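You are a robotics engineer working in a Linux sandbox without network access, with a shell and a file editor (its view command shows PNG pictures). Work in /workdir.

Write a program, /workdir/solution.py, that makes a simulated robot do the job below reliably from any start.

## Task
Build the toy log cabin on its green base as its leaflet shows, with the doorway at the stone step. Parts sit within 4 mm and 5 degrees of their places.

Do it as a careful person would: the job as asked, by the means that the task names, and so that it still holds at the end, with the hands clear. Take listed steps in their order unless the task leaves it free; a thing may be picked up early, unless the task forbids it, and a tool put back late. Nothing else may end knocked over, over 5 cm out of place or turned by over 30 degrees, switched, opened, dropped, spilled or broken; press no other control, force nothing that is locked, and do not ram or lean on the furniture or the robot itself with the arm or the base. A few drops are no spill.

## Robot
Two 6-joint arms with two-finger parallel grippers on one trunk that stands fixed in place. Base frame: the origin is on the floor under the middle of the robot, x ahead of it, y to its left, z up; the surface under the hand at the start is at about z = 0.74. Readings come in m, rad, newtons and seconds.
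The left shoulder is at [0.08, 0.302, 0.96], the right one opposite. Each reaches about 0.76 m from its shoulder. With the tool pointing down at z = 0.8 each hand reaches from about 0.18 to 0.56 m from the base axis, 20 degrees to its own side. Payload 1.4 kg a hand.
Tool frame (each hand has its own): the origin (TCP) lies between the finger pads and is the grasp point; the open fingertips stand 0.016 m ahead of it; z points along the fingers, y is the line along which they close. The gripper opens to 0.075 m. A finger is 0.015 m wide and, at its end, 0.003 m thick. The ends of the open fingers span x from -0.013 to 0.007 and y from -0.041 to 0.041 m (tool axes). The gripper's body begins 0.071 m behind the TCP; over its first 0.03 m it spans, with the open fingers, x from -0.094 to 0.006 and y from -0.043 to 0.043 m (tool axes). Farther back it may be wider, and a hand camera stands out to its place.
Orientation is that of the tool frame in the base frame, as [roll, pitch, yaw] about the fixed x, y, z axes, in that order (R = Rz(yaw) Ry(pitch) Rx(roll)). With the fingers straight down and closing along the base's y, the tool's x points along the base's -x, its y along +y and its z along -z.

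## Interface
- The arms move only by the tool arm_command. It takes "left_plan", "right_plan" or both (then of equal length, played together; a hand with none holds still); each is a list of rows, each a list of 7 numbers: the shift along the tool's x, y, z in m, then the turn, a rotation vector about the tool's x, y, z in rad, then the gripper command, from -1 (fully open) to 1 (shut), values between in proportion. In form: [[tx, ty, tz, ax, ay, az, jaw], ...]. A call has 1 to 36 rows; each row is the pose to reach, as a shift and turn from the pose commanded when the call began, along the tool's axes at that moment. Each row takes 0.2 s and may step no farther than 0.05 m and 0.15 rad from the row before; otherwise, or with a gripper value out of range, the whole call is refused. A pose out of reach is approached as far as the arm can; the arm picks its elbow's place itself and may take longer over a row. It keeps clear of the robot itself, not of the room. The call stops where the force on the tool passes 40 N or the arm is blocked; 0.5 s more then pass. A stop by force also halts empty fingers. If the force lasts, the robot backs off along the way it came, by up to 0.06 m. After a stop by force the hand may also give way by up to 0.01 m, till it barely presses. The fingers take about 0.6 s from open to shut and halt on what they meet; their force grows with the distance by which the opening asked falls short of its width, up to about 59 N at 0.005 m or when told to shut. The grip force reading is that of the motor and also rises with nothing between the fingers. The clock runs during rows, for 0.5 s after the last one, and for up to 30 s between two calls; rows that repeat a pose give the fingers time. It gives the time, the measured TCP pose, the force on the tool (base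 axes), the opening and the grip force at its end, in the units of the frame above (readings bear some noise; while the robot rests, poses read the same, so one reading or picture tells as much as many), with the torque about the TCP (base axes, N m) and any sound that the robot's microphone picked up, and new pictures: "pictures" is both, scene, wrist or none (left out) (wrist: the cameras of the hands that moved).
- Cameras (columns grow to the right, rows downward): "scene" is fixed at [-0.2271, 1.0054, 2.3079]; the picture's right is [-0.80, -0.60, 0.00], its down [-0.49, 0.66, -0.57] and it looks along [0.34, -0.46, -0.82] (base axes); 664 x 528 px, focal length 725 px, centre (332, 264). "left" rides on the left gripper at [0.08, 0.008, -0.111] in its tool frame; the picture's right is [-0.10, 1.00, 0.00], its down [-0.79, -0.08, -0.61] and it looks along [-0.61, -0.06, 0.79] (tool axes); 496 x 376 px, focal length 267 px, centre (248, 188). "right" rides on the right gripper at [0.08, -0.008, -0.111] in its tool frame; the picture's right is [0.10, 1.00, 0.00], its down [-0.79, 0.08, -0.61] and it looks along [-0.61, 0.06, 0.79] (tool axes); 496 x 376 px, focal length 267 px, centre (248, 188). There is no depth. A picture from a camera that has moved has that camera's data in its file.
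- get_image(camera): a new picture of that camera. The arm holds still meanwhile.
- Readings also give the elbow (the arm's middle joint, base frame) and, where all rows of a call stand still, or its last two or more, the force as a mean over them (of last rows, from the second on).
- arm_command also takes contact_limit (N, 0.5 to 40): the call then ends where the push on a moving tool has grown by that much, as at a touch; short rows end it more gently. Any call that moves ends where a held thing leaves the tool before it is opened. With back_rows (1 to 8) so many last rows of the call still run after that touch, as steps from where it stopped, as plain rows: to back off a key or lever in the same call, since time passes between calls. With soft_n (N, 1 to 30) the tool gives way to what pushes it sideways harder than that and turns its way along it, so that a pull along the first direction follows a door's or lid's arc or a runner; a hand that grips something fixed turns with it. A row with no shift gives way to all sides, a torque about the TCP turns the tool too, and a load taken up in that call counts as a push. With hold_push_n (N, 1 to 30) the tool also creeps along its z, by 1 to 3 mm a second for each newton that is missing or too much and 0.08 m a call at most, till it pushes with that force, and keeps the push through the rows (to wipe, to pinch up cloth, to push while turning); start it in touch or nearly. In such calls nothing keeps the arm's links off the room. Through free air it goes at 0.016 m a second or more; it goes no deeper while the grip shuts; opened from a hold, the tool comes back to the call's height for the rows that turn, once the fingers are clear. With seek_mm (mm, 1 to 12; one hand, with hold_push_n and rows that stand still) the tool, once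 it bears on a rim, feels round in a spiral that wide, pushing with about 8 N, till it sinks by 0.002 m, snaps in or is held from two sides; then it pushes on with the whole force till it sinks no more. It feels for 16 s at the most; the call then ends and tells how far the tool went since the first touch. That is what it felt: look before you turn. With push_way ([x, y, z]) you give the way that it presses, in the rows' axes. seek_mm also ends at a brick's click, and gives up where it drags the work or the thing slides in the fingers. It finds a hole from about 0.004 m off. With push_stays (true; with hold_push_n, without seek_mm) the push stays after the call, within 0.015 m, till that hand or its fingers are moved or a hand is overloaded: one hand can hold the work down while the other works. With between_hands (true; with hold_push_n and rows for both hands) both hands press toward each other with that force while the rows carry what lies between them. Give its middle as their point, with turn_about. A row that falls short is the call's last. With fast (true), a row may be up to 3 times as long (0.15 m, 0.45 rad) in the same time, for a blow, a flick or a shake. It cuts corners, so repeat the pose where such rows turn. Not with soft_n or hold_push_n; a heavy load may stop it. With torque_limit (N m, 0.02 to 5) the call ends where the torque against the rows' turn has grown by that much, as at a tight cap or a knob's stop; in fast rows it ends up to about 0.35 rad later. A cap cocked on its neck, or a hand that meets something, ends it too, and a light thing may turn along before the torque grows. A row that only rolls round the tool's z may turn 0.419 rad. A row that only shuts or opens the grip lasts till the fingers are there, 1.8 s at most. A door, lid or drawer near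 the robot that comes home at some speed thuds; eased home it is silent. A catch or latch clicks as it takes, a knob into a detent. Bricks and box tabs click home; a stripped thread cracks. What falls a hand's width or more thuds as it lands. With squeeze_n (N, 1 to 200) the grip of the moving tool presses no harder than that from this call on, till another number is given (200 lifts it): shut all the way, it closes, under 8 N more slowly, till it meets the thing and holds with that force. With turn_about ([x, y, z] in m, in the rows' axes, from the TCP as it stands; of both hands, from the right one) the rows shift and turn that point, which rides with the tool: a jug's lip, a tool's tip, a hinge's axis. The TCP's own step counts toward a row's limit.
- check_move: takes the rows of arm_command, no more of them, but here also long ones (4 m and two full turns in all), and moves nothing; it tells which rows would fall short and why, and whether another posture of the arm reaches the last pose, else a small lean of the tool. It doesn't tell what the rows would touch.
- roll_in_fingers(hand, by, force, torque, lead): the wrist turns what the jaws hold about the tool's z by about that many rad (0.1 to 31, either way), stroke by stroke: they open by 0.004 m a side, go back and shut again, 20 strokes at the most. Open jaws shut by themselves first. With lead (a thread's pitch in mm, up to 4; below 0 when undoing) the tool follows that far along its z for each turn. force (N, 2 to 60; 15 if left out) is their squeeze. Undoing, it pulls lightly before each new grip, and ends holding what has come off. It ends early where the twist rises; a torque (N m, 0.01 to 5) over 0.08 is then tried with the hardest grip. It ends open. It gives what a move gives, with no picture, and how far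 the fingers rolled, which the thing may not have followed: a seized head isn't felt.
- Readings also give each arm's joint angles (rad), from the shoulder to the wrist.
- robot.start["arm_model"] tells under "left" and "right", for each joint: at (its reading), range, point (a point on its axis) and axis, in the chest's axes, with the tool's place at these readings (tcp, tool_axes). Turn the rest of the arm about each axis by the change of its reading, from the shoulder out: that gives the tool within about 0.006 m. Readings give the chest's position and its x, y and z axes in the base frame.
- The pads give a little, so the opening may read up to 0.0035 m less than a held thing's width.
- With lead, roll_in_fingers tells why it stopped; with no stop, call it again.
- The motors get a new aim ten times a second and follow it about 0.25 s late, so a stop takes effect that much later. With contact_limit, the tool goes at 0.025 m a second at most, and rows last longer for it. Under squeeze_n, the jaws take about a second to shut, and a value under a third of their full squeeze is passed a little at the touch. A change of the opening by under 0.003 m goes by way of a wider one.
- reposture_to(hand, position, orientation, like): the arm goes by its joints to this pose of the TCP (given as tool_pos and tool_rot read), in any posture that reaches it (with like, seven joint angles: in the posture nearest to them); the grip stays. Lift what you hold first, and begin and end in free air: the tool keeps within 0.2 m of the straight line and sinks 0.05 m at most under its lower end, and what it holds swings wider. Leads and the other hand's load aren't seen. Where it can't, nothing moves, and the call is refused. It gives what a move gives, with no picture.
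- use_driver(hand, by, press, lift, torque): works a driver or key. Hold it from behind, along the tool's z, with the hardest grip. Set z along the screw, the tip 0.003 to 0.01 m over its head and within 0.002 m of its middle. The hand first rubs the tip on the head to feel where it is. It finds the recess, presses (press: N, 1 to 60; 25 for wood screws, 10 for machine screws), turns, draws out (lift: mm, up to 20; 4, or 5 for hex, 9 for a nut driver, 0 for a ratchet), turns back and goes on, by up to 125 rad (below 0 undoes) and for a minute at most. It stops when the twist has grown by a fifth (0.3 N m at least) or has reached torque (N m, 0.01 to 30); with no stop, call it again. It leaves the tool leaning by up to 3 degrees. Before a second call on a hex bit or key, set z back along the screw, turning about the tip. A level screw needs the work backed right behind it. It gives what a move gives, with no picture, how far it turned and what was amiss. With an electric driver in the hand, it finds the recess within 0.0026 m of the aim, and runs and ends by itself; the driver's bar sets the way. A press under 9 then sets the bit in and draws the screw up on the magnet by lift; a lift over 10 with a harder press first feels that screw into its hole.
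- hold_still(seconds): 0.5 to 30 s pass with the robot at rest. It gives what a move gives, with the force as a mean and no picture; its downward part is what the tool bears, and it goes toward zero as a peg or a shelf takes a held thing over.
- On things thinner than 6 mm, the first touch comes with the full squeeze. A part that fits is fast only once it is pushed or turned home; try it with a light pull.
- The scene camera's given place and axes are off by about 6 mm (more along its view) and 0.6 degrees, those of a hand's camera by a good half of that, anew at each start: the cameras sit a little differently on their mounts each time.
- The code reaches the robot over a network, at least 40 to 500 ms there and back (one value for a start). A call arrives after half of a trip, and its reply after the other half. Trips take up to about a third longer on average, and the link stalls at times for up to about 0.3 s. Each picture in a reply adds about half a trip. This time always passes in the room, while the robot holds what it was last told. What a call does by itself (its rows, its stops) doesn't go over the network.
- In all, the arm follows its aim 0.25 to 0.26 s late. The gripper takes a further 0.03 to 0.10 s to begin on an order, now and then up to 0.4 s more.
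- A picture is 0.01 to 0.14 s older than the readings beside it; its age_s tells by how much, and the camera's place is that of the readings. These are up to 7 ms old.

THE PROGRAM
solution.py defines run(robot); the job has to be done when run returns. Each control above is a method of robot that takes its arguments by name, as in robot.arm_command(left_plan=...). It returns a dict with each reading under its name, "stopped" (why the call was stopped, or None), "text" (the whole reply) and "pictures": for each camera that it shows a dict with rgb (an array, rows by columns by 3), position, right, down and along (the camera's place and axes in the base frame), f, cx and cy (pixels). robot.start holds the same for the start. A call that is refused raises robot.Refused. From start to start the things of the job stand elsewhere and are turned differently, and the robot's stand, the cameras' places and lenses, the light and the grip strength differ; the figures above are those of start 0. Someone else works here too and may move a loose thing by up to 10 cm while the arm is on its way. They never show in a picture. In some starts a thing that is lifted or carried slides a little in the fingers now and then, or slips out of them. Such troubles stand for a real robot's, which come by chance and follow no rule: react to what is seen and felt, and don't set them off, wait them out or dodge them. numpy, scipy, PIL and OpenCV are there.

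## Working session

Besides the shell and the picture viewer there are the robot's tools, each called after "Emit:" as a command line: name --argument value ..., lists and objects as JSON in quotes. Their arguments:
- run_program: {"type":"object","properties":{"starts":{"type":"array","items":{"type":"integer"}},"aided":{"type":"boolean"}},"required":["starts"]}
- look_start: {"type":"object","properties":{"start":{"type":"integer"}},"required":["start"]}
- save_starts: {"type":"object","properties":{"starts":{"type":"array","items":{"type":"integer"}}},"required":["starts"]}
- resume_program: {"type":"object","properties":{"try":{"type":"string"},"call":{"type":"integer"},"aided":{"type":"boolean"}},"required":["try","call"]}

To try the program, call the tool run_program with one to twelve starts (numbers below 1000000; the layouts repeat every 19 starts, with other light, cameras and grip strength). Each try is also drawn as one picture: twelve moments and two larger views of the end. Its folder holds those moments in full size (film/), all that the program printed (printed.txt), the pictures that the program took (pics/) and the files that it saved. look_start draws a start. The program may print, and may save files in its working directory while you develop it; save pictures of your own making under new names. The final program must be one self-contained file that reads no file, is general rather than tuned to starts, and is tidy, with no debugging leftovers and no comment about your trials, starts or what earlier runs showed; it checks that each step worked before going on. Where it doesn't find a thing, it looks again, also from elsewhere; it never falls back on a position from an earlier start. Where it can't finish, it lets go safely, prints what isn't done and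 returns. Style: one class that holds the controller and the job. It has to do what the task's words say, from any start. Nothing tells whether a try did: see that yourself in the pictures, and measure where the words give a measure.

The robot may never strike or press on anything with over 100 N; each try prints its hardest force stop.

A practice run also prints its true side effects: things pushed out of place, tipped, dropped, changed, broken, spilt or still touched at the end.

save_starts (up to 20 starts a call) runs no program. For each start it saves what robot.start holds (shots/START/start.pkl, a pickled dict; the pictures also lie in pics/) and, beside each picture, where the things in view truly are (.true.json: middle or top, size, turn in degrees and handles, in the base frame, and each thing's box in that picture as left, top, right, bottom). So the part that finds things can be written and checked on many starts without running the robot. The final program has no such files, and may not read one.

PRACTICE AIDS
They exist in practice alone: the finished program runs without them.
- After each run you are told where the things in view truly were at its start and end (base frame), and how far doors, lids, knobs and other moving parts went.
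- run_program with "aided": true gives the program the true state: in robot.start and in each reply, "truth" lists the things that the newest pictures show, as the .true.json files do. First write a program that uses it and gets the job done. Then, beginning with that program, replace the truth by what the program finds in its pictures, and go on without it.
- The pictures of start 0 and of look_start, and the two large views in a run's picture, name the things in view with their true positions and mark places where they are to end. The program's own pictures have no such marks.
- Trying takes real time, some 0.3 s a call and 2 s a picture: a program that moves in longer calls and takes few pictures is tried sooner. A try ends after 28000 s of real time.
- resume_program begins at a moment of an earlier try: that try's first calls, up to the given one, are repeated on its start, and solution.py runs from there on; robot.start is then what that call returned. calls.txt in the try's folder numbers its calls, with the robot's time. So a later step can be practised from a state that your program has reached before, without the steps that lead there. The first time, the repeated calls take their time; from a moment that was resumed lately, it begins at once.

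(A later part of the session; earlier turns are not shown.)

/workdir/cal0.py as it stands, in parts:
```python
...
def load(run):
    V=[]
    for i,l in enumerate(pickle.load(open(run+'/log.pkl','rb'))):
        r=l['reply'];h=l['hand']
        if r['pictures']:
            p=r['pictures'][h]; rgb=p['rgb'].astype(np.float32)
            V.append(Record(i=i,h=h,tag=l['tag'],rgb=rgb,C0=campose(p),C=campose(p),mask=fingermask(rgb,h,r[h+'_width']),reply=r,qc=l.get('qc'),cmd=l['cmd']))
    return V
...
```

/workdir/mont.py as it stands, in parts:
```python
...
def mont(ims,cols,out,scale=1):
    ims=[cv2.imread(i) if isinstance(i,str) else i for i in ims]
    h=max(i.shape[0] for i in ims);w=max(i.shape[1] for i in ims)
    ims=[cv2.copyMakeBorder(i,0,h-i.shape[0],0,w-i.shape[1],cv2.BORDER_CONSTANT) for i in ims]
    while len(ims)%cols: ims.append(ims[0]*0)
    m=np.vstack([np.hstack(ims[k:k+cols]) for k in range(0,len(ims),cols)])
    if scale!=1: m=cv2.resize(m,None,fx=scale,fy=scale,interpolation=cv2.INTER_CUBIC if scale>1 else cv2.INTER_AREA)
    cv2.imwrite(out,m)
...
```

```bash
cd /workdir; cat src/b_vision.py
```

```text
# Vision. A tone is (log red/green, log green/blue, log brightness), with the lit table's
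# brightness as zero.

TONES = np.array([(-0.17, -0.05, -0.3), (-0.08, 0.72, -0.3), (0.4, 0.72, -0.2), (0.5, 0.5, -0.8),
                  (1.0, 0.25, -0.7), (0.13, 0.18, -0.8), (0.12, 0.18, 0.1), (0.16, 0.24, -1.1)])
SHADING = np.array([0.06, 0.14, -0.4])
TONE_METRIC = inv(np.outer(SHADING, SHADING) + np.diag([0.06, 0.12, 0.25]) ** 2)


def tone(rgb):
    logs = np.log(rgb + 5)
    return np.stack([logs[..., 0] - logs[..., 1], logs[..., 1] - logs[..., 2],
                     np.log(rgb.mean(-1) + 12)], -1)


def colour_cast(picture):
    """What has to be taken off a camera's tones, judged from the table."""
    tones = tone(cv2.blur(picture['rgb'].astype(np.float32), (5, 5))).reshape(-1, 3)
    table = tones[(tones[:, 0] < -0.08) & (tones[:, 1] < 0.1)]
    if len(table) < 5000:
        return np.array([0, 0, 4.9])
    lit = table[table[:, 2] >= np.median(table[:, 2])]
    return np.median(lit, 0) - (-0.19, -0.1, 0)


def make_view(picture, cast):
    rgb = picture['rgb'].astype(np.float32)
    a, b, light = np.moveaxis(tone(cv2.GaussianBlur(rgb, (0, 0), 0.7)) - cast, -1, 0)
    labels = np.full(a.shape, GREY, np.uint8)
    labels[a < -0.03 - 0.07 * light] = TABLE
    warm = a > 0.22 - 0.12 * light
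    labels[warm] = np.where(b - a + 0.25 * light > 0.08, WOOD, BROWN)[warm]
    labels[(b - 2 * a > 0.5) & (b > 0.3)] = GREEN
    labels[(a > 0.5) & (b < 1.1 * a - 0.4)] = RED
    return Record(rgb=rgb, labels=labels, light=light, focal=picture['f'],
                  centre=np.array([picture['cx'], picture['cy']]), size=np.array(a.shape[::-1]))


def project(view, points):
    return points[..., :2] / np.maximum(points[..., 2:], 0.005) * view.focal + view.centre


def rays(view, pixels):
    return np.c_[(pixels - view.centre) / view.focal, np.ones(len(pixels))]


def ground(view, camera, pixels, height):
    """Where the rays through these pixels meet a level plane."""
    ways = rays(view, pixels) @ camera[:3, :3].T
    return camera[:3, 3] + ways * ((height - camera[2, 3]) / np.minimum(ways[:, 2:], -0.02))


def sample(image, pixels):
    pixels = (pixels - 0.5).astype(np.float32)
    return cv2.remap(image, pixels[..., 0], pixels[..., 1], cv2.INTER_LINEAR,
                     borderMode=cv2.BORDER_REPLICATE)


def grown(mask, pixels):
    """A mask made wider, or narrower if pixels is negative."""
    disc = cv2.getStructuringElement(cv2.MORPH_ELLIPSE, (2 * abs(pixels) + 1,) * 2)
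    return (cv2.dilate if pixels > 0 else cv2.erode)(mask.astype(np.uint8), disc) > 0


def silhouette(view, solid, place):
    """The pixels that a shape covers. Here and below, places are in the camera's frame."""
    mask = np.zeros(view.labels.shape, np.uint8)
    for part in solid.pieces:
        corners = carry(place, part.corners)
        if corners[:, 2].max() > 0.02:
            hull = cv2.convexHull(((project(view, corners) - 0.5) * 8).astype(np.int32))
            cv2.fillConvexPoly(mask, hull, 1, shift=3)
    return mask > 0


def cast_rays(view, solids, places, pixels):
    """Depth, shape, colour and normal of what lies nearest behind each pixel."""
    ways, count = rays(view, pixels), len(pixels)
    depth, owner = np.full(count, 9.0), np.full(count, -1)
    colour, normal = np.full(count, TABLE), np.zeros((count, 3))

    def within(among, corners):
        box = project(view, corners)
        return among[((pixels[among] >= box.min(0)) & (pixels[among] <= box.max(0))).all(1)]

    for i, (solid, place) in enumerate(zip(solids, places)):
        near = within(np.arange(count), carry(place, solid.corners))
        eye = inv(place)[:3, 3]
        for part in solid.pieces if len(near) else ():
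            k = within(near, carry(place, part.corners))
            if not len(k):
                continue
            normals = part.normals @ place[:3, :3].T
            slope = ways[k] @ normals.T + 1e-12
            crossing = (part.offsets - part.normals @ eye) / slope
            entries = np.where(slope < 0, crossing, -9)
            entry = entries.max(1)
            hit = (entry > 0.01) & (entry < depth[k]) & (entry < np.where(slope > 0, crossing, 9).min(1))
            k = k[hit]
            depth[k], owner[k], colour[k] = entry[hit], i, part.colour
            normal[k] = normals[entries[hit].argmax(1)]
    return depth, owner, colour, normal


def edge_points(view, solid, place, spacing):
    """Points along the contours and creases that face the camera, and their normals in the picture."""
    start, end, one, other = np.moveaxis(solid.edges, 1, 0)
    to_eye = inv(place)[:3, 3] - start
    first, second = (to_eye * one).sum(1) > 0, (to_eye * other).sum(1) > 0
    depth = carry(place, (start + end) / 2)[:, 2]
    shown = np.flatnonzero((first != second) | (first & ((one * other).sum(1) < 0.7)))
    length = norm(end - start, axis=1)[shown] * view.focal / np.maximum(depth[shown], 0.06)
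    counts = (length / spacing + shown * 0.618 % 1).astype(int)
    edge = np.repeat(shown, counts)
    along = (np.arange(len(edge)) - np.repeat(counts.cumsum() - counts, counts) + 0.5) / np.repeat(counts, counts)
    points = start[edge] + along[:, None] * (end - start)[edge]
    seen = carry(place, points)
    pixels = project(view, seen)
    way = project(view, carry(place, points + MM * unit(end - start)[edge])) - pixels
    keep = ((seen[:, 2] > 0.03) & (pixels > 4).all(1) & (pixels < view.size - 4).all(1)
            & (norm(way, axis=1) * seen[:, 2] > 0.35 * MM * view.focal))
    return points[keep], seen[keep], unit(way[keep])[:, ::-1] * [-1, 1]


def visible_edges(view, solids, places):
    """The edge points that nothing hides, with the colours expected on their two sides."""
    found = [edge_points(view, solid, place, 3) for solid, place in zip(solids, places)]
    body = np.repeat(np.arange(len(found)), [len(f[0]) for f in found])
    points, seen, normals = (np.concatenate(x) for x in zip(*found))
    pixels = project(view, seen)
    probes = np.vstack([pixels + step * normals for step in (-0.15, 0.15, -2.2, 2.2)])
    depth, owner, colour, normal = (x.reshape(4, len(body), *x.shape[1:])
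                                    for x in cast_rays(view, solids, places, probes))

    def same(i, j):
        return (colour[i] == colour[j]) & ((normal[i] * normal[j]).sum(1) > 0.7)

    shown = (depth[:2].min(0) > seen[:, 2] - 1.2 * MM) & (owner[:2] == body).any(0)
    step = ~same(0, 1) | (owner[0] != owner[1]) | (abs(depth[0] - depth[1]) > 3 * MM)
    alone = np.where(colour[0] != colour[1], (colour[:2] == colour[2:]).all(0), same(0, 2) & same(1, 3))
    on_finger = (colour == FINGER).any(0)
    finger_rim = (body == 0) & (colour[0] != colour[1])
    keep = shown & step & alone & (colour != HIDDEN).all(0) & (~on_finger | finger_rim)
    contrast = TONES[colour[1, keep]] - TONES[colour[0, keep]]
    gap = (contrast @ TONE_METRIC * contrast).sum(1)
    return Record(body=body[keep], points=points[keep], normals=normals[keep], coloured=gap > 9,
                  filter=contrast @ TONE_METRIC / np.maximum(gap, 1)[:, None])


def find_edges(view, edges, pixels, reach):
    """How far along its normal each edge lies from the given pixel, and how clear it is (0 to 1)."""
    steps = np.arange(-reach - 3, reach + 3.1, 0.5)
    lines = pixels[:, None] + steps[:, None] * edges.normals[:, None]
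    along = edges.normals[:, None, ::-1] * [1, -1]
    profile = sum(sample(view.rgb, lines + side * along) for side in (-1, 0, 1)) / 3
    tones = tone(profile)
    change = tones[:, 4:] - tones[:, :-4]
    rise = np.where(edges.coloured[:, None], (change * edges.filter[:, None]).sum(-1),
                    1.5 * abs(change[..., 2]))
    rise, left, right, offsets = rise[:, 4:-4], rise[:, 3:-5], rise[:, 5:-3], steps[6:-6]
    rise = np.where((rise >= right) & (rise > left), rise, 0)
    best = (np.minimum(rise, 0.6) * np.exp(-(offsets / reach) ** 2)).argmax(1)
    row = np.arange(len(best))

    # The edge lies where the colour is an even mix of the colours on its two sides.
    window = profile[row[:, None], best[:, None] + 6 + np.arange(-4, 5)]
    mix = (window[:, :1] + window[:, -1:]) / 2
    level = np.where(edges.coloured[:, None], ((tone(window) - tone(mix)) * edges.filter[:, None]).sum(-1),
                     ((window - mix) * (window[:, -1:] - mix)).sum(-1))
    crosses = (level[:, :-1] <= 0) & (level[:, 1:] > 0)
    k = np.where(crosses, abs(np.arange(8) - 3.5), 9).argmin(1)
    share = level[row, k] / np.minimum(level[row, k] - level[row, k + 1], -1e-9)
    clear = np.clip((rise[row, best] - 0.12) / 0.25, 0, 1) * crosses.any(1)
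    return np.where(clear > 0, offsets[best] + (k - 4 + share) / 2, 0), clear


def edge_motion(view, edges, places):
    """The pixel of each edge point, and how a twist of its body moves it along its normal."""
    frames = places[edges.body]
    seen = carry(frames, edges.points[:, None])[:, 0]
    slope = np.c_[edges.normals, -(edges.normals * seen[:, :2]).sum(1) / seen[:, 2]] * view.focal / seen[:, 2:]
    slope = (slope[:, None] @ frames[:, :3, :3])[:, 0]
    return project(view, seen), np.c_[slope, np.cross(edges.points, slope)]


def overlap(view, worth, corners, places):
    """The sum of worth under the convex outline of these corners, for each of several places."""
    sums = []
    for outline in np.clip(project(view, carry(places, corners)) - 0.5, -2000, 2000):
        low = np.clip(outline.min(0).astype(int), 0, view.size - 1)
        high = np.clip(outline.max(0).astype(int) + 2, low + 1, view.size)
        mask = np.zeros((high - low)[::-1], np.uint8)
        cv2.fillConvexPoly(mask, cv2.convexHull(((outline - low) * 8).astype(np.int32)), 1, shift=3)
        sums.append(np.vdot(worth[low[1]:high[1], low[0]:high[0]], mask))
    return np.array(sums)


def climb(view, worth, corners, place, steps):
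    """Moves a shape by ever smaller twists for as long as its overlap grows."""
    steps = np.vstack([np.zeros(6), steps, -steps])
    for scale in (1, 0.5, 0.25, 0.12):
        for _ in range(15):
            places = moved(place, steps * scale)
            scores = overlap(view, worth, corners, places)
            place = places[scores.argmax()]
            if scores.argmax() == 0:
                break
    return scores.max(), place


def colour_worth(view, colour, unknown):
    """How much each pixel speaks for a thing of this colour lying there."""
    table = np.full(HIDDEN, -1, np.float32)
    if colour in (WOOD, BROWN):
        table[[WOOD, BROWN]] = 0.5
    elif colour == GREEN:
        table[[WOOD, BROWN, GREY]] = 0
    table[colour] = 1
    return table[view.labels] * ~unknown
```

```bash
cd /workdir; cat kin.py exp_lib.py; cat cal0.py cal2.py mont.py
```

```text
import numpy as np
from scipy.spatial.transform import Rotation as Rot
def rv(v): return Rot.from_rotvec(v).as_matrix()
def logm(R): return Rot.from_matrix(R).as_rotvec()
def rpy(a): return Rot.from_euler('xyz',a).as_matrix()
def pose(R,p):
    T=np.eye(4);T[:3,:3]=R;T[:3,3]=p;return T
def inv(T): return pose(T[:3,:3].T,-T[:3,:3].T@T[:3,3])
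J=[0,1,3,4,5,6]
class Arm:
    def __init__(s,start,hand):
        m=start['arm_model'][hand]
        c=np.array(start['chest position']);A=np.array(start['chest axes']).T
        s.at=np.array(m['at'])[J];s.lim=np.array(m['range'])[J]
        s.pt=np.array(m['point'])[J]@A.T+c
        s.ax=np.array(m['axis'])[J]@A.T; s.ax/=np.linalg.norm(s.ax,axis=1)[:,None]
        R=A@np.array(m['tool_axes']).T
        s.T0=pose(Rot.from_matrix(R).as_matrix(),A@np.array(m['tcp'])+c)
    def fk(s,q,jac=False):
        T=np.eye(4);P=[];X=[]
        for i in range(6):
            P.append(T[:3,:3]@s.pt[i]+T[:3,3]);X.append(T[:3,:3]@s.ax[i])
            R=rv(s.ax[i]*(q[i]-s.at[i]));T=T@pose(R,s.pt[i]-R@s.pt[i])
        T=T@s.T0
        if not jac:return T
        P=np.array(P);X=np.array(X)
        return T,np.vstack([np.cross(X,T[:3,3]-P).T,X.T]),P
    def ik(s,G,q):
        q=np.array(q,float)
        for it in range(80):
            T,Jm,_=s.fk(q,True)
            e=np.r_[G[:3,3]-T[:3,3],logm(G[:3,:3]@T[:3,:3].T)]
            if np.abs(e).max()<1e-5:break
            d=np.linalg.solve(Jm.T@Jm+1e-4*np.eye(6),Jm.T@e)
            q=np.clip(q+d/max(1,np.abs(d).max()/.3),s.lim[:,0],s.lim[:,1])
        return q,np.linalg.norm(e[:3]),np.linalg.norm(e[3:])
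import pickle, os
class Ex:
    def __init__(s,robot):
        s.r=robot; s.last=robot.start; s.n=0
        s.arm={h:Arm(robot.start,h) for h in ('left','right')} if 'arm_model' in robot.start else None
        [a.lim.__iadd__([.03,-.03]) for a in s.arm.values()]
        s.jaw={'left':-1,'right':-1}; s.log=[]
        s.cmd={h:s.T(h) for h in s.jaw}
    def T(s,h): return pose(rpy(s.last[h+'_tool_rot']),s.last[h+'_tool_pos'])
    def q(s,h): return np.array(s.last[h+'_joint angles'])[J]
    def go(s,h,G,pic=None,step=.04,hold=0,tag='',**kw):
        a=s.arm[h]; q0,_,_=a.ik(s.cmd[h],s.q(h)); q1,e1,e2=a.ik(G,q0)
        if e1>.001: print('unreachable',e1,e2,q1)
        G=a.fk(q1); n=1
        while True:
            Ts=[a.fk(q0+(q1-q0)*k/n) for k in range(n+1)]
            if all(np.linalg.norm((inv(x)@y)[:3,3])<step and np.linalg.norm(logm((inv(x)@y)[:3,:3]))<.14 for x,y in zip(Ts,Ts[1:])): break
            n+=1
        Ds=[inv(s.cmd[h])@T for T in Ts[1:]]
        rows=[[*map(float,D[:3,3]),*map(float,logm(D[:3,:3])),s.jaw[h]] for D in Ds]
        rows+= [rows[-1]]*hold
        if pic: kw['pictures']=pic
        s.last=r=s.r.arm_command(**{h+'_plan':rows},**kw)
        s.cmd[h]=G
        M=s.T(h)
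        print(tag,h,'t %.1f'%r['clock'],'err mm',((M[:3,3]-G[:3,3])*1000).round(1),'deg',np.degrees(logm(M[:3,:3]@G[:3,:3].T)).round(2),'F',r[h+'_contact_force'],'w',r[h+'_width'],r['stopped'])
        s.log.append(dict(tag=tag,hand=h,cmd=G,qc=q1,reply=dict(r)))
        return r
    def save(s): pickle.dump(s.log,open('log.pkl','wb'))
DOWN=np.diag([-1.,1,-1])
def tool(p,yaw=0,pitch=0,roll=0):
    return pose(rv([0,0,np.radians(yaw)])@rv([np.radians(roll),0,0])@rv([0,-np.radians(pitch),0])@DOWN,p)
def look(h,target,dist,yaw,pitch,roll=0,row=110):
    # tool pose for which the target shows at the given row of the hand camera
    T=tool([0,0,0],yaw,pitch,roll); sg=1 if h=='left' else -1
    c=np.array([.08,.008*sg,-.111]); al=np.array([-.61,-.06*sg,.79]); dn=np.array([-.79,-.08*sg,-.61])
    d=al+dn*(row-188)/267; d/=np.linalg.norm(d)
    T[:3,3]=np.array(target)-T[:3,:3]@(c+d*dist)
    return T
def goq(e,h,qs,tag='',quiet=True,**kw):
    rows=[]
    for q in qs:
        D=inv(e.cmd[h])@e.arm[h].fk(q)
        rows.append([*map(float,D[:3,3]),*map(float,logm(D[:3,:3])),e.jaw[h]])
    e.last=r=e.r.arm_command(**{h+'_plan':rows},**kw)
    e.cmd[h]=e.arm[h].fk(qs[-1])
    e.log.append(dict(tag=tag,hand=h,cmd=e.cmd[h],qc=np.array(qs[-1]),reply=dict(r)))
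    return r
from vis0 import *
import pickle,sys
from mont import mont
np.set_printoptions(precision=2,suppress=True,linewidth=170)
NAME={'cabin base':'base','short log':'short','long log':'long','medium log':'medium','gable':'gable','roof panel':'roof'}
def flat(x,y,yaw,z): return pose(rv([0,0,np.radians(yaw)]),[x,y,z])
def things(truth):
    return [[NAME[t['name']],flat(*t['centre'][:2],t['yaw']+(90 if t['name']=='gable' else 0),.7495 if 'log' in t['name'] else .74)] for t in truth if t['name'] in NAME]
def campose(p): return pose(Rot.from_matrix(np.array([p['right'],p['down'],p['along']]).T).as_matrix(),p['position'])
def fingermask(rgb,h,width):
    v=cv2.GaussianBlur(rgb,(0,0),1); m=np.zeros(rgb.shape[:2],np.uint8); d=(0.075-width)*900
    cv2.fillPoly(m,[np.int32([[195+d,140],[165+d,140],[0,300],[0,376],[496,376],[496,300],[335-d,140],[305-d,140],[305-d,280],[195+d,280]])],1); return m>0
def coarse(S,objs,C,K,rgb,mask):
    L=classify(rgb)[2::4,2::4]; obs=np.stack([L==GREEN,(L==WOOD)|(L==BROWN),L==RED,L==TABLE],-1).astype(np.float32)*~mask[2::4,2::4,None]
    g=np.stack(np.meshgrid(np.arange(-48+2.5,496+48,4),np.arange(-48+2.5,376+48,4)),-1); best=None
    for rz in (-.06,-.03,0,.03,.06):
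        C2=C@twist([0,0,0,0,0,rz]); col=cast(K,[(S[k],inv(C2)@T) for k,T in objs],g.reshape(-1,2))[2].reshape(g.shape[:2])
        pr=np.stack([col==GREEN,(col==WOOD)|(col==BROWN),col==RED,-1.*(col!=TABLE)],-1).astype(np.float32)
        r=cv2.matchTemplate(pr,obs,cv2.TM_CCORR); _,v,_,loc=cv2.minMaxLoc(r)
        if best is None or v>best[0]: best=(v,C2@twist([0,0,0,-(loc[1]*4-48)/K[0]*.85,(loc[0]*4-48)/K[0]*.85,0]))
    return best[1]
def points(S,objs,E):
    p=np.zeros((len(E.t),3))
    for i in np.unique(E.item):
        m=E.item==i; e=S[objs[i][0]].edges[E.edge[m]]; p[m]=e[:,0]+E.t[m,None]*(e[:,1]-e[:,0])
    return p
def resid(objs,C,K,E,p):
    Ts=np.array([inv(C)@T for k,T in objs])[E.item]; pc=np.einsum('nij,nj->ni',Ts[:,:3,:3],p)+Ts[:,:3,3]
    r=((project(K,pc)-E.uv)*E.n).sum(1)-E.off
    g=np.c_[E.n,-(E.n*pc[:,:2]).sum(1)/pc[:,2]]*K[0]/pc[:,2:]
    go=np.einsum('ni,nij->nj',g,Ts[:,:3,:3])
    return r,-np.c_[g,np.cross(pc,g)],np.c_[go,np.cross(p,go)],go
def observe(S,objs,v,K,reach):
    E=outline(K,[(S[k],inv(v.C)@T) for k,T in objs],(496,376)); E.off,E.w=measure(v.rgb,E,reach); E.w=E.w*~v.mask[E.uv[:,1].astype(int),E.uv[:,0].astype(int)]; return E
def fitcam(S,objs,v,K,reaches):
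    for reach in reaches:
        E=observe(S,objs,v,K,reach); p=points(S,objs,E)
        for it in range(4):
            r,Jc,_,_=resid(objs,v.C,K,E,p); w=E.w/(1+(r/(reach/5))**2)
            v.C=v.C@twist(np.linalg.solve(Jc.T@(Jc*w[:,None])+np.diag([1e4]*3+[1e3]*3),-Jc.T@(w*r)))
    v.E=E
def bundle(P,objs,V,K,free,reach,prior,fitf=False):
    S=shapes(P); nv,no=len(V),len(objs); n=6*nv+3*no+len(free)+1
    for v in V: v.E=observe(S,objs,v,K,reach)
    for it in range(3):
        S=shapes(P); Sd=[shapes({**P,k:P[k]+.01}) for k in free]; H=np.zeros((n,n));b=np.zeros(n); rs=[]
        for i,v in enumerate(V):
            E=v.E;p=points(S,objs,E); r,Jc,Jo,go=resid(objs,v.C,K,E,p); w=E.w/(1+(r/(reach/4))**2)**2/.25/4
            Jm=np.zeros((len(r),n)); Jm[:,6*i:6*i+6]=Jc
            for a,c in enumerate((0,1,5)): Jm[np.arange(len(r)),6*nv+3*E.item+a]=Jo[:,c]
            for a,s in enumerate(Sd): Jm[:,6*nv+3*no+a]=((points(s,objs,E)-p)*go).sum(1)/.01
            Jm[:,-1]=((E.uv-K[1:])*E.n).sum(1)/K[0]
            u=np.flatnonzero(np.abs(Jm).sum(0)); Ju=Jm[:,u]; H[np.ix_(u,u)]+=Ju.T@(Ju*w[:,None]); b[u]-=Ju.T@(w*r); rs.append(r[E.w>0]); v.r=r
        H+=np.diag([1e4,1e4,1e4,1e3,1e3,1e3]*nv+[1e4,1e4,1e2]*no+[.3]*len(free)+[.01 if fitf else 1e9])
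        for j,T in enumerate(prior):
            D=inv(objs[j][1])@T; W=np.array([4e6,4e6,4e4]); k=6*nv+3*j+np.arange(3); H[k,k]+=W; b[k]+=W*[D[0,3],D[1,3],logm(D[:3,:3])[2]]
        d=np.linalg.solve(H,b)
        for i,v in enumerate(V): v.C=v.C@twist(d[6*i:6*i+6])
        for j,o in enumerate(objs): e=d[6*nv+3*j:][:3]; o[1]=o[1]@twist([e[0],e[1],0,0,0,e[2]])
        for a,k in enumerate(free): P[k]+=d[6*nv+3*no+a]
        K[0]+=d[-1]
    print('median res',np.median(np.abs(np.concatenate(rs))),'f',K[0])
    return np.sqrt(np.diag(np.linalg.inv(H)))[6*nv+3*no:]
def load(run):
    V=[]
    for i,l in enumerate(pickle.load(open(run+'/log.pkl','rb'))):
        r=l['reply'];h=l['hand']
        if r['pictures']:
            p=r['pictures'][h]; rgb=p['rgb'].astype(np.float32)
            V.append(Record(i=i,h=h,tag=l['tag'],rgb=rgb,C0=campose(p),C=campose(p),mask=fingermask(rgb,h,r[h+'_width']),reply=r,qc=l.get('qc'),cmd=l['cmd']))
    return V
if __name__=='__main__':
    V=load('runs/006_start9'); P=dict(P0); S=shapes(P); K=np.array([267.3,248,188])
    objs=things(V[0].reply['truth']); prior=[o[1].copy() for o in objs]; print([o[0] for o in objs])
    ims=[]
    for v in V:
        if v.tag=='parts':continue
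        v.C=coarse(S,objs,v.C,K,v.rgb,v.mask); fitcam(S,objs,v,K,[14,10,6,4,2.5]); D=inv(v.C0)@v.C
        print(v.i,v.h,v.tag,(v.C[:3,3]-v.C0[:3,3])*1000,np.degrees(logm(v.C[:3,:3]@v.C0[:3,:3].T)),(v.E.w>0).sum(),np.median(np.abs(v.E.off[v.E.w>0])).round(2))
        ims.append(draw(v.rgb,v.E,v.E.off,v.E.w,2))
    mont([ims[6],ims[8],ims[-1],ims[-3]],2,'v/a.png')
    pickle.dump([v.C for v in V],open('c9.pkl','wb'))
from cal0 import *
from scipy.optimize import least_squares
K=np.array([267.3,248,188])
def mount(h):
    s=1 if h=='left' else -1
    R=np.array([[-.0977*s,.9952,0],[-.7865,-.0772*s,-.6128],[-.6098,-.0599*s,.7903]]).T
    return pose(Rot.from_matrix(R).as_matrix(),[.0804,.0077*s,-.1103])
def loft(a,b,s,gap):
    c=np.array([[[x,s*(y+gap),r[0]] for x,y in((r[1],r[3]),(r[2],r[3]),(r[2],r[4]),(r[1],r[4]))] for r in(a,b)])/1000
    low,high=c; side=np.cross(np.roll(low,-1,0)-low,high-low); side/=np.linalg.norm(side,axis=1)[:,None]
    side*=np.sign(((low-c.mean((0,1)))*side).sum(1))[:,None]; cap=np.tile([0,0,np.sign(b[0]-a[0])],(4,1))
    normals=np.vstack([side,-cap[:1],cap[:1]]); on=np.vstack([low,low[:1],high[:1]])
    edges=np.stack([np.vstack([low,low,high]),np.vstack([high,np.roll(low,-1,0),np.roll(high,-1,0)]),np.vstack([side]*3),np.vstack([np.roll(side,1,0),-cap,cap])],1)
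    return Record(corners=c.reshape(-1,3),normals=normals,offsets=(normals*on).sum(1),edges=edges,colour=FINGER)
def hand(F,w):
    v=[loft(a,b,s,w*500) for s in(-1,1) for a,b in zip(F,F[1:])]
    return Record(pieces=v,edges=np.vstack([p.edges for p in v]),corners=np.vstack([p.corners for p in v]))
if __name__=='__main__':
    M=inv(mount('left'))
    for name,obs in dict(tip=[(335,57),(680,28),(415,549),(596,534)],kink=[(280,131),(745,100),(368,631),(645,602)],corner=[(88,318),(930,240),(208,815),(795,762)],step=[(226,308),(803,274),(351,799),(672,782)],back=[(350,110),(672,60),(429,600),(590,570)]).items():
        uv=np.array([(50+x/2.5,140+(y%500)/2.5) for x,y in obs])
        f=lambda p:(project(K,apply(M,np.array([[p[0],s*(p[1]+w)+p[3],p[2]] for w in(37.55,19.05) for s in(-1,1)])/1000))-uv).ravel()
        r=least_squares(f,[0,0,0,0]); print(name,r.x,np.abs(r.fun).max())
    # back inner edge: rays onto plane y=1.5 from inner face
    for u,s in [((189.6,314.8),-1),((190,250),-1),((334,274.8),1),((326,220),1)]:
        C=mount('left'); d=C[:3,:3]@np.r_[(np.array(u)-K[1:])/K[0],1]
        print(u,[(C[:3,3]+d*(s*(.03755+y)-C[1,3])/d[1])*1000 for y in(0,.002)])
import sys,cv2,numpy as np
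def mont(ims,cols,out,scale=1):
    ims=[cv2.imread(i) if isinstance(i,str) else i for i in ims]
    h=max(i.shape[0] for i in ims);w=max(i.shape[1] for i in ims)
    ims=[cv2.copyMakeBorder(i,0,h-i.shape[0],0,w-i.shape[1],cv2.BORDER_CONSTANT) for i in ims]
    while len(ims)%cols: ims.append(ims[0]*0)
    m=np.vstack([np.hstack(ims[k:k+cols]) for k in range(0,len(ims),cols)])
    if scale!=1: m=cv2.resize(m,None,fx=scale,fy=scale,interpolation=cv2.INTER_CUBIC if scale>1 else cv2.INTER_AREA)
    cv2.imwrite(out,m)
if __name__=='__main__': mont(sys.argv[4:],int(sys.argv[2]),sys.argv[1],float(sys.argv[3]))
```

```bash
cd /workdir; cat err1.py; cat cal3.py; cat e4.py; ls shots/0 shots/0/pics; python3 -c "
import pickle
s=pickle.load(open('shots/0/start.pkl','rb'))
print(s.keys())
import pprint
pprint.pprint(s['arm_model'])
print(s['text'])
"; cat shots/0/pics/*scene.true.json | head -c 1500
```

```text
from cal2 import *
P,objs,V,prior=pickle.load(open('b9.pkl','rb')); F,ML,MR=pickle.load(open('f.pkl','rb'))
st=pickle.load(open('shots/9/start.pkl','rb')); L=pickle.load(open('runs/006_start9/log.pkl','rb'))
def grav(a,q):
    T,Jm,Pt=a.fk(q,True); X=Jm[3:].T
    ms=[((Pt[1]+Pt[2])/2,1.,1),((Pt[2]+Pt[3])/2,.9,2),(Pt[4],.4,3),(apply(T,np.array([-.0,0,-.11])),.9,5)]
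    return np.array([sum(np.cross(p-Pt[i],[0,0,-9.81*m])@X[i] for p,m,j in ms if j>=i) for i in range(6)])
for h,M in(('left',ML),('right',MR)):
    a=Arm(st,h); W=[v for v in V if v.h==h and v.i not in(48,50,43)]
    side=np.zeros(6);last=np.array(st[h+'_joint angles'])[J];SD=[]
    for l in L:
        q=np.array(l['reply'][h+'_joint angles'])[J]; side=np.clip(side+(q-last)/.012,-1,1); last=q; SD.append(side)
    Q=[np.array(v.reply[h+'_joint angles'])[J] for v in W]; G=[grav(a,q)-[0,7,4.3,0,0,0] for q in Q]
    def model(x,q,g,s): return twist(x[12:18])@a.fk(q+x[:6]+x[6:12]*g+x[24:30]*s+x[30:36]*np.tanh(g/.1))@twist(x[18:24])@M
    def err(x):
        Ts=[model(x,q,g,SD[v.i]) for v,q,g in zip(W,Q,G)]
        return np.array([np.r_[((T@inv(M))[:3,3]-(v.C@inv(M))[:3,3])*1000,np.degrees(logm(T[:3,:3]@v.C[:3,:3].T))] for v,T in zip(W,Ts)])
    z=[1e-6]*6;o=[.05]*6;f=[.01,.01,.01,.03,.03,.03];b=[.01]*6;t=[.003]*3+[.01]*3;g=[1e-6]*3+[.01]*3
    for name,sd in [('offsets',o+z+z+z+b+z),('+flex',o+f+z+z+b+z),('+g',o+f+z+z+b+g),('+base',o+f+b+z+b+z),('+tool',o+f+z+t+b+z),('all',o+f+b+t+b+g)]:
        r=least_squares(lambda x:np.r_[(err(x)*[1,1,1,4,4,4]).ravel()*2,x/sd],np.zeros(36),x_scale=sd); e=err(r.x)
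        print(h,name,e.std(0),*[x.round(0) for x in (r.x*1000).reshape(6,6) if abs(x).max()>.1])
    for v,ee,g in zip(W,e,G): print(v.i,v.tag,ee,SD[v.i])
from cal2 import *
F=np.array([[16,2.3,-3.5,0,2.5],[10,2,-9,0,4],[-8,.5,-25,1,8.5],[-30,1,-40,2.5,18],[-50,2,-55,4,27]],float); F0=F.copy()
G=[]
for i in range(19):
    s=pickle.load(open(f'shots/{i}/start.pkl','rb'))
    for h in('left','right'): G.append(Record(h=h,C=mount(h),views=[(s['pictures'][h]['rgb'].astype(np.float32),s[h+'_width'])]))
for run,idx in [('runs/006_start9',(1,2,3,4,5,10,25,28)),('runs/006_start9',(34,35,36,37,38,45,49))]:
    V=[v for v in load(run) if v.i in idx]; G.append(Record(h=V[0].h,C=mount(V[0].h),views=[(v.rgb,v.reply[v.h+'_width']) for v in V]))
free=[(r,c) for r in range(5) for c in range(5) if (r,c) not in[(0,0),(0,3),(1,3),(3,0),(4,0)]]
def obs(g,rgb,w,reach):
    E=outline(K,[(hand(F,w),inv(g.C))],(496,376),2); E.off,E.w=measure(rgb,E,reach); E.w=E.w*(E.before!=E.after)*(E.uv[:,1]<255); return E
for reach in (16,12,8,5,4,3,3,2,2):
    n=6*len(G)+len(free); H=np.zeros((n,n)); b=np.zeros(n); rs=[]
    for i,g in enumerate(G):
        for rgb,w in g.views:
            E=obs(g,rgb,w,reach); S={'h':hand(F,w)}; o=[('h',np.eye(4))]; p=points(S,o,E); r,Jc,_,go=resid(o,g.C,K,E,p); wt=E.w/(1+(r/reach*3)**2)**2; rs.append(r[wt>0]); g.E=E
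            Jm=np.zeros((len(r),n)); Jm[:,6*i:6*i+6]=Jc
            if reach<10:
              for a,k in enumerate(free):
                F2=F.copy();F2[k]+=.01; Jm[:,6*len(G)+a]=((points({'h':hand(F2,w)},o,E)-p)*go).sum(1)/.01
            H+=Jm.T@(Jm*wt[:,None]); b-=Jm.T@(wt*r)
        D=inv(g.C)@mount(g.h); W=np.array([1/.003**2]*3+[1/.005**2]*3); k=6*i+np.arange(6); H[k,k]+=W; b[k]+=W*np.r_[D[:3,3],logm(D[:3,:3])]
    for a,k in enumerate(free): H[6*len(G)+a,6*len(G)+a]+=.2; b[6*len(G)+a]+=.2*(F0[k]-F[k])
    d=np.linalg.solve(H,b)
    for i,g in enumerate(G): g.C=g.C@twist(d[6*i:6*i+6])
    for a,k in enumerate(free): F[k]+=d[6*len(G)+a]
    print(np.median(np.abs(np.concatenate(rs))))
print(F)
D=np.array([np.r_[(inv(mount(g.h))@g.C)[:3,3]*1000,np.degrees(logm((inv(mount(g.h))@g.C)[:3,:3]))] for g in G]); print(D[18:20],D[-2:],D.mean(0),D.std(0),np.abs(D).max(0))
pickle.dump((F,G[-2].C,G[-1].C),open('f.pkl','wb'))
mont([draw(g.views[-1][0],g.E,g.E.off,g.E.w,3)[400:800,250:1250] for g in (G[4],G[5],G[12],G[-1])],2,'v/a.png')
def run(robot):
    e=Ex(robot)
    try: job(e)
    finally: e.save()
def job(e):
    r=e.r
    e.go('left',tool([.30,.40,.98]),tag='park')
    for yaw in (0,90,135):
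        e.go('right',tool([.36,-.12,.86],yaw+0),tag='model')
        e.go('left',look('left',[.36,-.12,.98],.36,-75,50,row=90),tag='see',pic='wrist',hold=3)
    e.go('left',look('left',[.1,0,.88],.3,-130,15,row=90),tag='plate',pic='wrist',hold=3)
    e.go('left',look('left',[.1,.3,.88],.27,0,-15,row=60),tag='plate',pic='wrist',hold=3)
    e.go('right',tool([.30,-.40,.98]),tag='park')
    h='left'
    e.go(h,tool([.30,.30,.9]),tag='park')
    for y in (.3,.15):
      for yaw,pitch,roll in [(0,0,0),(0,-15,0),(80,0,0),(-80,0,0)]:
        out=[]
        for x in (.26,.24,.22,.2,.18,.16):
            G=tool([x,y,.76],yaw+(0 if y>.2 else -40*(yaw>0)),pitch,roll); D=inv(e.cmd[h])@G
            t=r.check_move(left_plan=[[*map(float,D[:3,3]),*map(float,logm(D[:3,:3])),-1]])
            out.append(t['text'][:160])
        print(y,yaw,pitch,roll); [print('   ',o) for o in out]
    e.jaw[h]=.3
    for pitch,x in ((55,.70),(65,.72)):
        e.go(h,tool([x,.46,.88],14,pitch),tag='lean')
        for z in (.82,.80,.79,.78,.77,.76,.75,.74,.73):
            e.go(h,tool([x,.46,z],14,pitch),tag='lean%d z%.2f'%(pitch,z),hold=2,pic='wrist' if z in(.8,.73) else None)
        e.go(h,tool([x,.46,.88],14,pitch),tag='lean')
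    e.go(h,tool([.30,.40,.98]),tag='park')
shots/0:
pics
start.pkl

shots/0/pics:
000_left.json
000_left.png
000_left.true.json
000_right.json
000_right.png
000_right.true.json
000_scene.json
000_scene.png
000_scene.true.json
dict_keys(['stopped', 'text', 'clock', 'left_tool_pos', 'left_tool_rot', 'left_contact_force', 'left_moment', 'left_width', 'left_grasp_force', 'left_joint angles', 'left_elbow', 'right_tool_pos', 'right_tool_rot', 'right_contact_force', 'right_moment', 'right_width', 'right_grasp_force', 'right_joint angles', 'right_elbow', 'chest position', 'chest axes', 'pictures', 'arm_model'])
{'left': {'at': [-0.10664, 0.01693, 0.0, 1.69437, 1.41808, 1.58528, -0.13038],
          'axis': [[0.0, 0.0, -1.0],
                   [-0.1065, 0.9943, 0.0],
                   [0.0, 0.0, 0.0],
                   [-0.1065, 0.9943, 0.0],
                   [-0.1065, 0.9943, 0.0],
                   [0.9942, 0.1065, 0.0122],
                   [-0.0106, -0.0156, 0.9998]],
          'point': [[0.06, 0.3, -0.0409],
                    [0.0799, 0.3021, 0.0],
                    [0.0799, 0.3021, 0.0],
                    [0.0843, 0.3026, 0.264],
                    [0.3339, 0.3293, 0.2891],
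                    [0.3741, 0.3336, 0.2155],
                    [0.3352, 0.33, 0.1798]],
          'range': [[-2.58309, 3.01942],
                    [-1.53589, 2.05949],
                    [0.0, 0.0],
                    [0.03491, 3.05433],
                    [-1.53589, 1.53589],
                    [0.03491, 3.10669],
                    [-2.05949, 2.05949]],
          'slides': [False, False, False, False, False, False, False],
          'tcp': [0.2926, 0.3331, 0.0483],
          'tool_axes': [[-0.9997, 0.0236, -0.0103],
                        [0.0234, 0.9996, 0.0159],
                        [0.0106, 0.0156, -0.9998]]},
 'right': {'at': [0.82816, 0.39671, 0.0, 1.4111, 1.3179, 1.5523, 0.81018],
           'axis': [[0.0, 0.0, 1.0],
                    [-0.7367, 0.6762, 0.0],
                    [0.0, 0.0, 0.0],
                    [-0.7367, 0.6762, 0.0],
                    [-0.7367, 0.6762, 0.0],
                    [-0.6761, -0.7366, -0.0159],
                    [-0.0028, 0.0242, -0.9997]],
           'point': [[0.06, -0.3, -0.0409],
                     [0.0735, -0.2852, 0.0],
                     [0.0735, -0.2852, 0.0],
                     [0.1425, -0.2101, 0.2435],
                     [0.313, -0.0243, 0.2443],
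                     [0.3406, 0.0057, 0.1709],
                     [0.3138, -0.0226, 0.135]],
           'range': [[-2.58309, 3.01942],
                     [-1.53589, 2.05949],
                     [0.0, 0.0],
                     [0.03491, 3.05433],
                     [-1.53589, 1.53589],
                     [0.03491, 3.10669],
                     [-2.05949, 2.05949]],
           'slides': [False, False, False, False, False, False, False],
           'tcp': [0.2694, -0.0202, 0.0041],
           'tool_axes': [[-0.9998, -0.0182, 0.0024],
                         [-0.0181, 0.9995, 0.0242],
                         [-0.0028, 0.0242, -0.9997]]}}
clock: 0.0
left_tool_pos: [0.2926, 0.3331, 1.0084]
left_tool_rot: [3.126, 0.011, 3.119]
left_contact_force: [-0.7, -0.2, -0.6]
left_moment: [-0.02, 0.01, -0.01]
left_width: 0.0749
left_grasp_force: 0.0
left_joint angles: [-0.106, 0.017, 0.0, 1.695, 1.417, 1.585, -0.131]
left_elbow: [0.0834, 0.3021, 1.2242]
right_tool_pos: [0.2693, -0.0201, 0.9641]
right_tool_rot: [3.117, -0.002, -3.122]
right_contact_force: [-0.3, -1.4, -0.1]
right_moment: [-0.01, -0.03, 0.02]
right_width: 0.0751
right_grasp_force: 0.1
right_joint angles: [0.829, 0.396, 0.0, 1.412, 1.318, 1.552, 0.81]
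right_elbow: [0.146, -0.2102, 1.2045]
chest position: [-0.0, -0.0, 0.96]
chest axes: [[1.0, 0.0004, 0.0], [-0.0004, 1.0, 0.0], [0.0, 0.0, 1.0]]
{"time_s": 0.0, "things": [{"name": "cabin base", "centre": [0.345, 0.111, 0.756], "size": [0.22, 0.19, 0.032], "yaw": 86.0, "tilt": 0, "foot_top_z": [0.74, 0.772], "box": [307, 236, 394, 321]}, {"name": "short log", "centre": [0.348, 0.514, 0.75], "size": [0.054, 0.021, 0.019], "yaw": -112.0, "tilt": 0, "foot_top_z": [0.74, 0.759], "box": [240, 376, 265, 395]}, {"name": "short log", "centre": [0.283, 0.512, 0.75], "size": [0.054, 0.021, 0.019], "yaw": -173.0, "tilt": 0, "foot_top_z": [0.74, 0.759], "box": [262, 391, 287, 410]}, {"name": "long log", "centre": [0.301, 0.356, 0.75], "size": [0.164, 0.021, 0.019], "yaw": -87.0, "tilt": 0, "foot_top_z": [0.74, 0.759], "box": [287, 320, 332, 377]}, {"name": "medium log", "centre": [0.315, -0.046, 0.75], "size": [0.134, 0.021, 0.019], "yaw": -6.0, "tilt": 0, "foot_top_z": [0.74, 0.759]}, {"name": "medium log", "centre": [0.338, -0.115, 0.75], "size": [0.134, 0.021, 0.019], "yaw": 2.0, "tilt": 0, "foot_top_z": [0.74, 0.759], "box": [381, 203, 410, 218]}, {"name": "short log", "centre": [0.406, 0.544, 0.75], "size": [0.054, 0.021, 0.019], "yaw": -103.0, "tilt": 0, "foot_top_z": [0.74, 0.759], "box": [213, 371, 237, 392]}, {"name": "short log", "centre": [0.488, 0.508, 0.75], "size": [0.054, 0.021, 0.019], "yaw": -114.0, "tilt": 0, "foot_top_z": [0.74, 0.759], "box": [197, 343, 221, 361]}, {"name": "long log", "centre": [0.351, 0.351, 0.75], "size": [0.164, 0.021, 0.019], "yaw": -91.0, "tilt": 0, "foot_top_z": [0.74, 0.759], "box": [2
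```

View /workdir/start0/pics/000_scene.png

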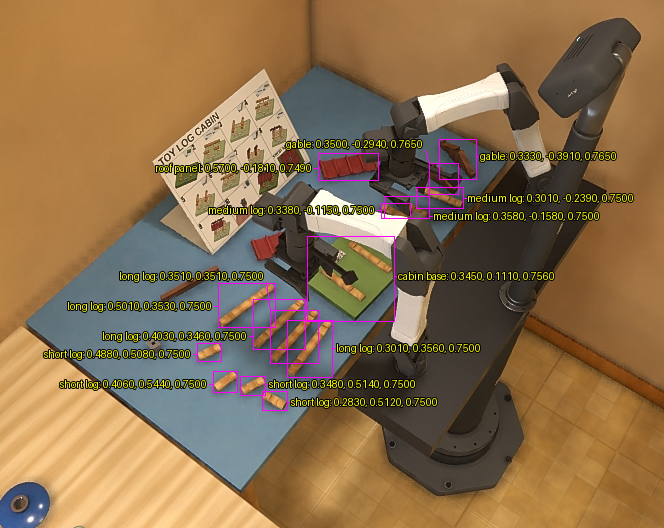

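```bash
cd /workdir; ls v runs runs/006_start9 | head -120
```

```text
runs:
002_start6
003_start10
004_start10
005_start9
006_start9
007_start13

runs/006_start9:
calls.txt
film
film.png
log.pkl
pics
printed.txt
solution.py

v:
a.png
b.png
c.png
sc0.png
sc12.png
sc16.png
sc4.png
sc8.png
```

```bash
cd /workdir; cat top0.py; python3 -c "
from mont import mont
import glob
p=sorted(glob.glob('runs/006_start9/pics/*.png'))
print(len(p)); print(p[:5])
mont([p[i] for i in (3,6,9,12,16,20,24,28,34,40,46,50)],4,'v/a.png',0.8)
"
```

```text
from cal0 import *
import json
from scipy.optimize import least_squares
P=pickle.load(open('b9.pkl','rb'))[0]; S=shapes(P)
ims=[];cams={}
for i in range(19):
    s=pickle.load(open(f'shots/{i}/start.pkl','rb')); p=s['pictures']['scene']; tr=json.load(open(f'shots/{i}/pics/000_scene.true.json'))['things']
    objs=things(tr); K=np.array([p['f'],p['cx'],p['cy']]); C=campose(p); rgb=p['rgb'].astype(np.float32)
    L=classify(rgb); obs=np.stack([L==GREEN,(L==WOOD)|(L==BROWN),L==RED],-1).astype(np.float32)
    g=np.stack(np.meshgrid(np.arange(664)+.5,np.arange(528)+.5),-1)
    col=cast(K,[(S[k],inv(C)@T) for k,T in objs],g.reshape(-1,2))[2].reshape(g.shape[:2])
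    pr=np.stack([col==GREEN,(col==WOOD)|(col==BROWN),col==RED],-1).astype(np.float32)[25:-25,25:-25]
    r=cv2.matchTemplate(obs,pr,cv2.TM_CCORR); loc=np.array(cv2.minMaxLoc(r)[3])-25
    C=C@twist([0,0,0,loc[1]/K[0],-loc[0]/K[0],0]); cams[i]=(K,C)
    X,Y=np.meshgrid(np.arange(.9,.1,-.002),np.arange(.65,-.55,-.002),indexing='ij')
    uv=project(K,apply(inv(C),np.stack([X,Y,0*X+.752],-1))).astype(np.float32)-.5
    top=cv2.remap(p['rgb'][...,::-1].copy(),uv[...,0],uv[...,1],cv2.INTER_CUBIC)
    px=lambda x,y:(int((.65-y)/.002),int((.9-x)/.002))
    for y in(.3,-.3):
        for r_ in(.5,.6,.7): cv2.circle(top,px(.06,y),int(r_/.002),(0,255,255) if y>0 else (255,255,0),1,cv2.LINE_AA)
    for k,T in objs: cv2.circle(top,px(*T[:2,3]),1,(255,0,255),-1)
    cv2.putText(top,str(i),(5,25),0,.9,(255,255,255),2); ims.append(top)
    b=[t for t in tr if t['name']=='cabin base'][0]; print(i,b['centre'],b['yaw'],loc)
pickle.dump(cams,open('scams.pkl','wb'))
mont(ims[:9],3,'v/a.png'); mont(ims[9:],3,'v/b.png')
55
['runs/006_start9/pics/000_left.png', 'runs/006_start9/pics/000_right.png', 'runs/006_start9/pics/000_scene.png', 'runs/006_start9/pics/002_left.png', 'runs/006_start9/pics/004_left.png']
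```

View /workdir/v/a.png

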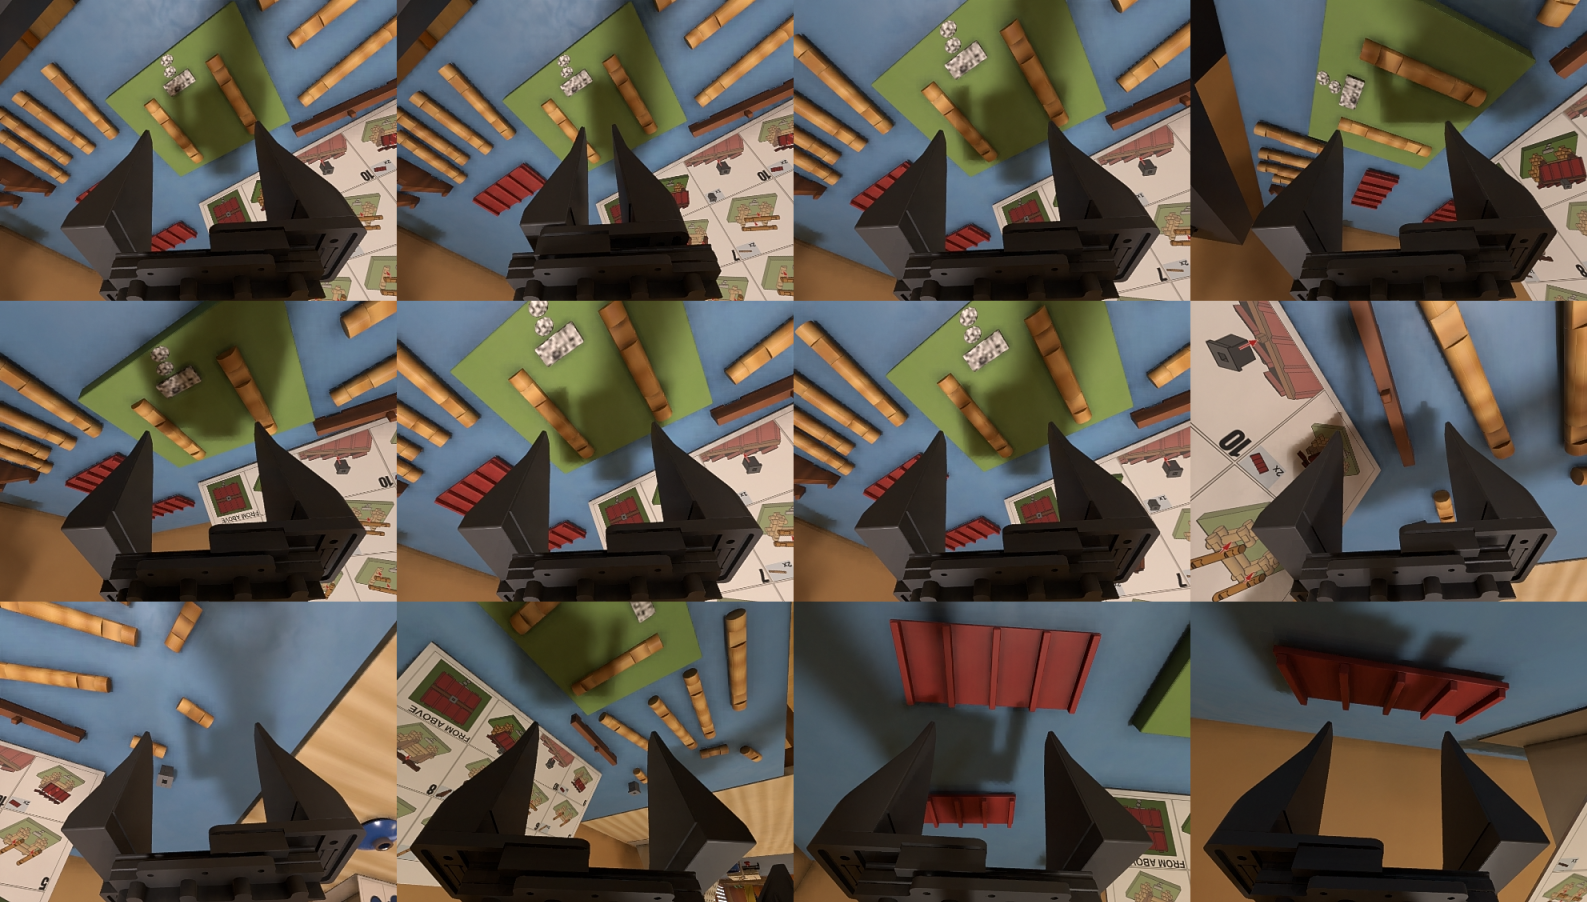

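```bash
cd /workdir; python3 top0.py
```

```text
0 [0.345, 0.111, 0.756] 86.0 [-6  0]
1 [0.422, -0.024, 0.756] 161.0 [-5  7]
2 [0.465, 0.015, 0.756] -90.0 [-4  0]
3 [0.447, -0.019, 0.756] -97.0 [ 1 -3]
4 [0.473, -0.102, 0.756] -83.0 [-4 -2]
5 [0.399, 0.023, 0.756] -84.0 [ 0 -3]
6 [0.514, -0.03, 0.756] 106.0 [2 4]
7 [0.413, 0.0, 0.756] 90.0 [-4 -4]
8 [0.282, -0.017, 0.756] -95.0 [ 9 -1]
9 [0.365, 0.115, 0.756] -90.0 [2 2]
10 [0.353, 0.113, 0.756] -91.0 [ 3 -4]
11 [0.49, 0.066, 0.756] -71.0 [-4  2]
12 [0.434, 0.026, 0.756] 84.0 [ 7 -1]
13 [0.392, 0.005, 0.756] -97.0 [-2  2]
14 [0.41, 0.111, 0.756] 17.0 [6 9]
15 [0.462, -0.08, 0.756] -2.0 [1 0]
16 [0.504, -0.015, 0.756] -4.0 [-4 -6]
17 [0.323, 0.012, 0.756] -73.0 [ 2 -2]
18 [0.397, -0.071, 0.756] 175.0 [-1  6]
```

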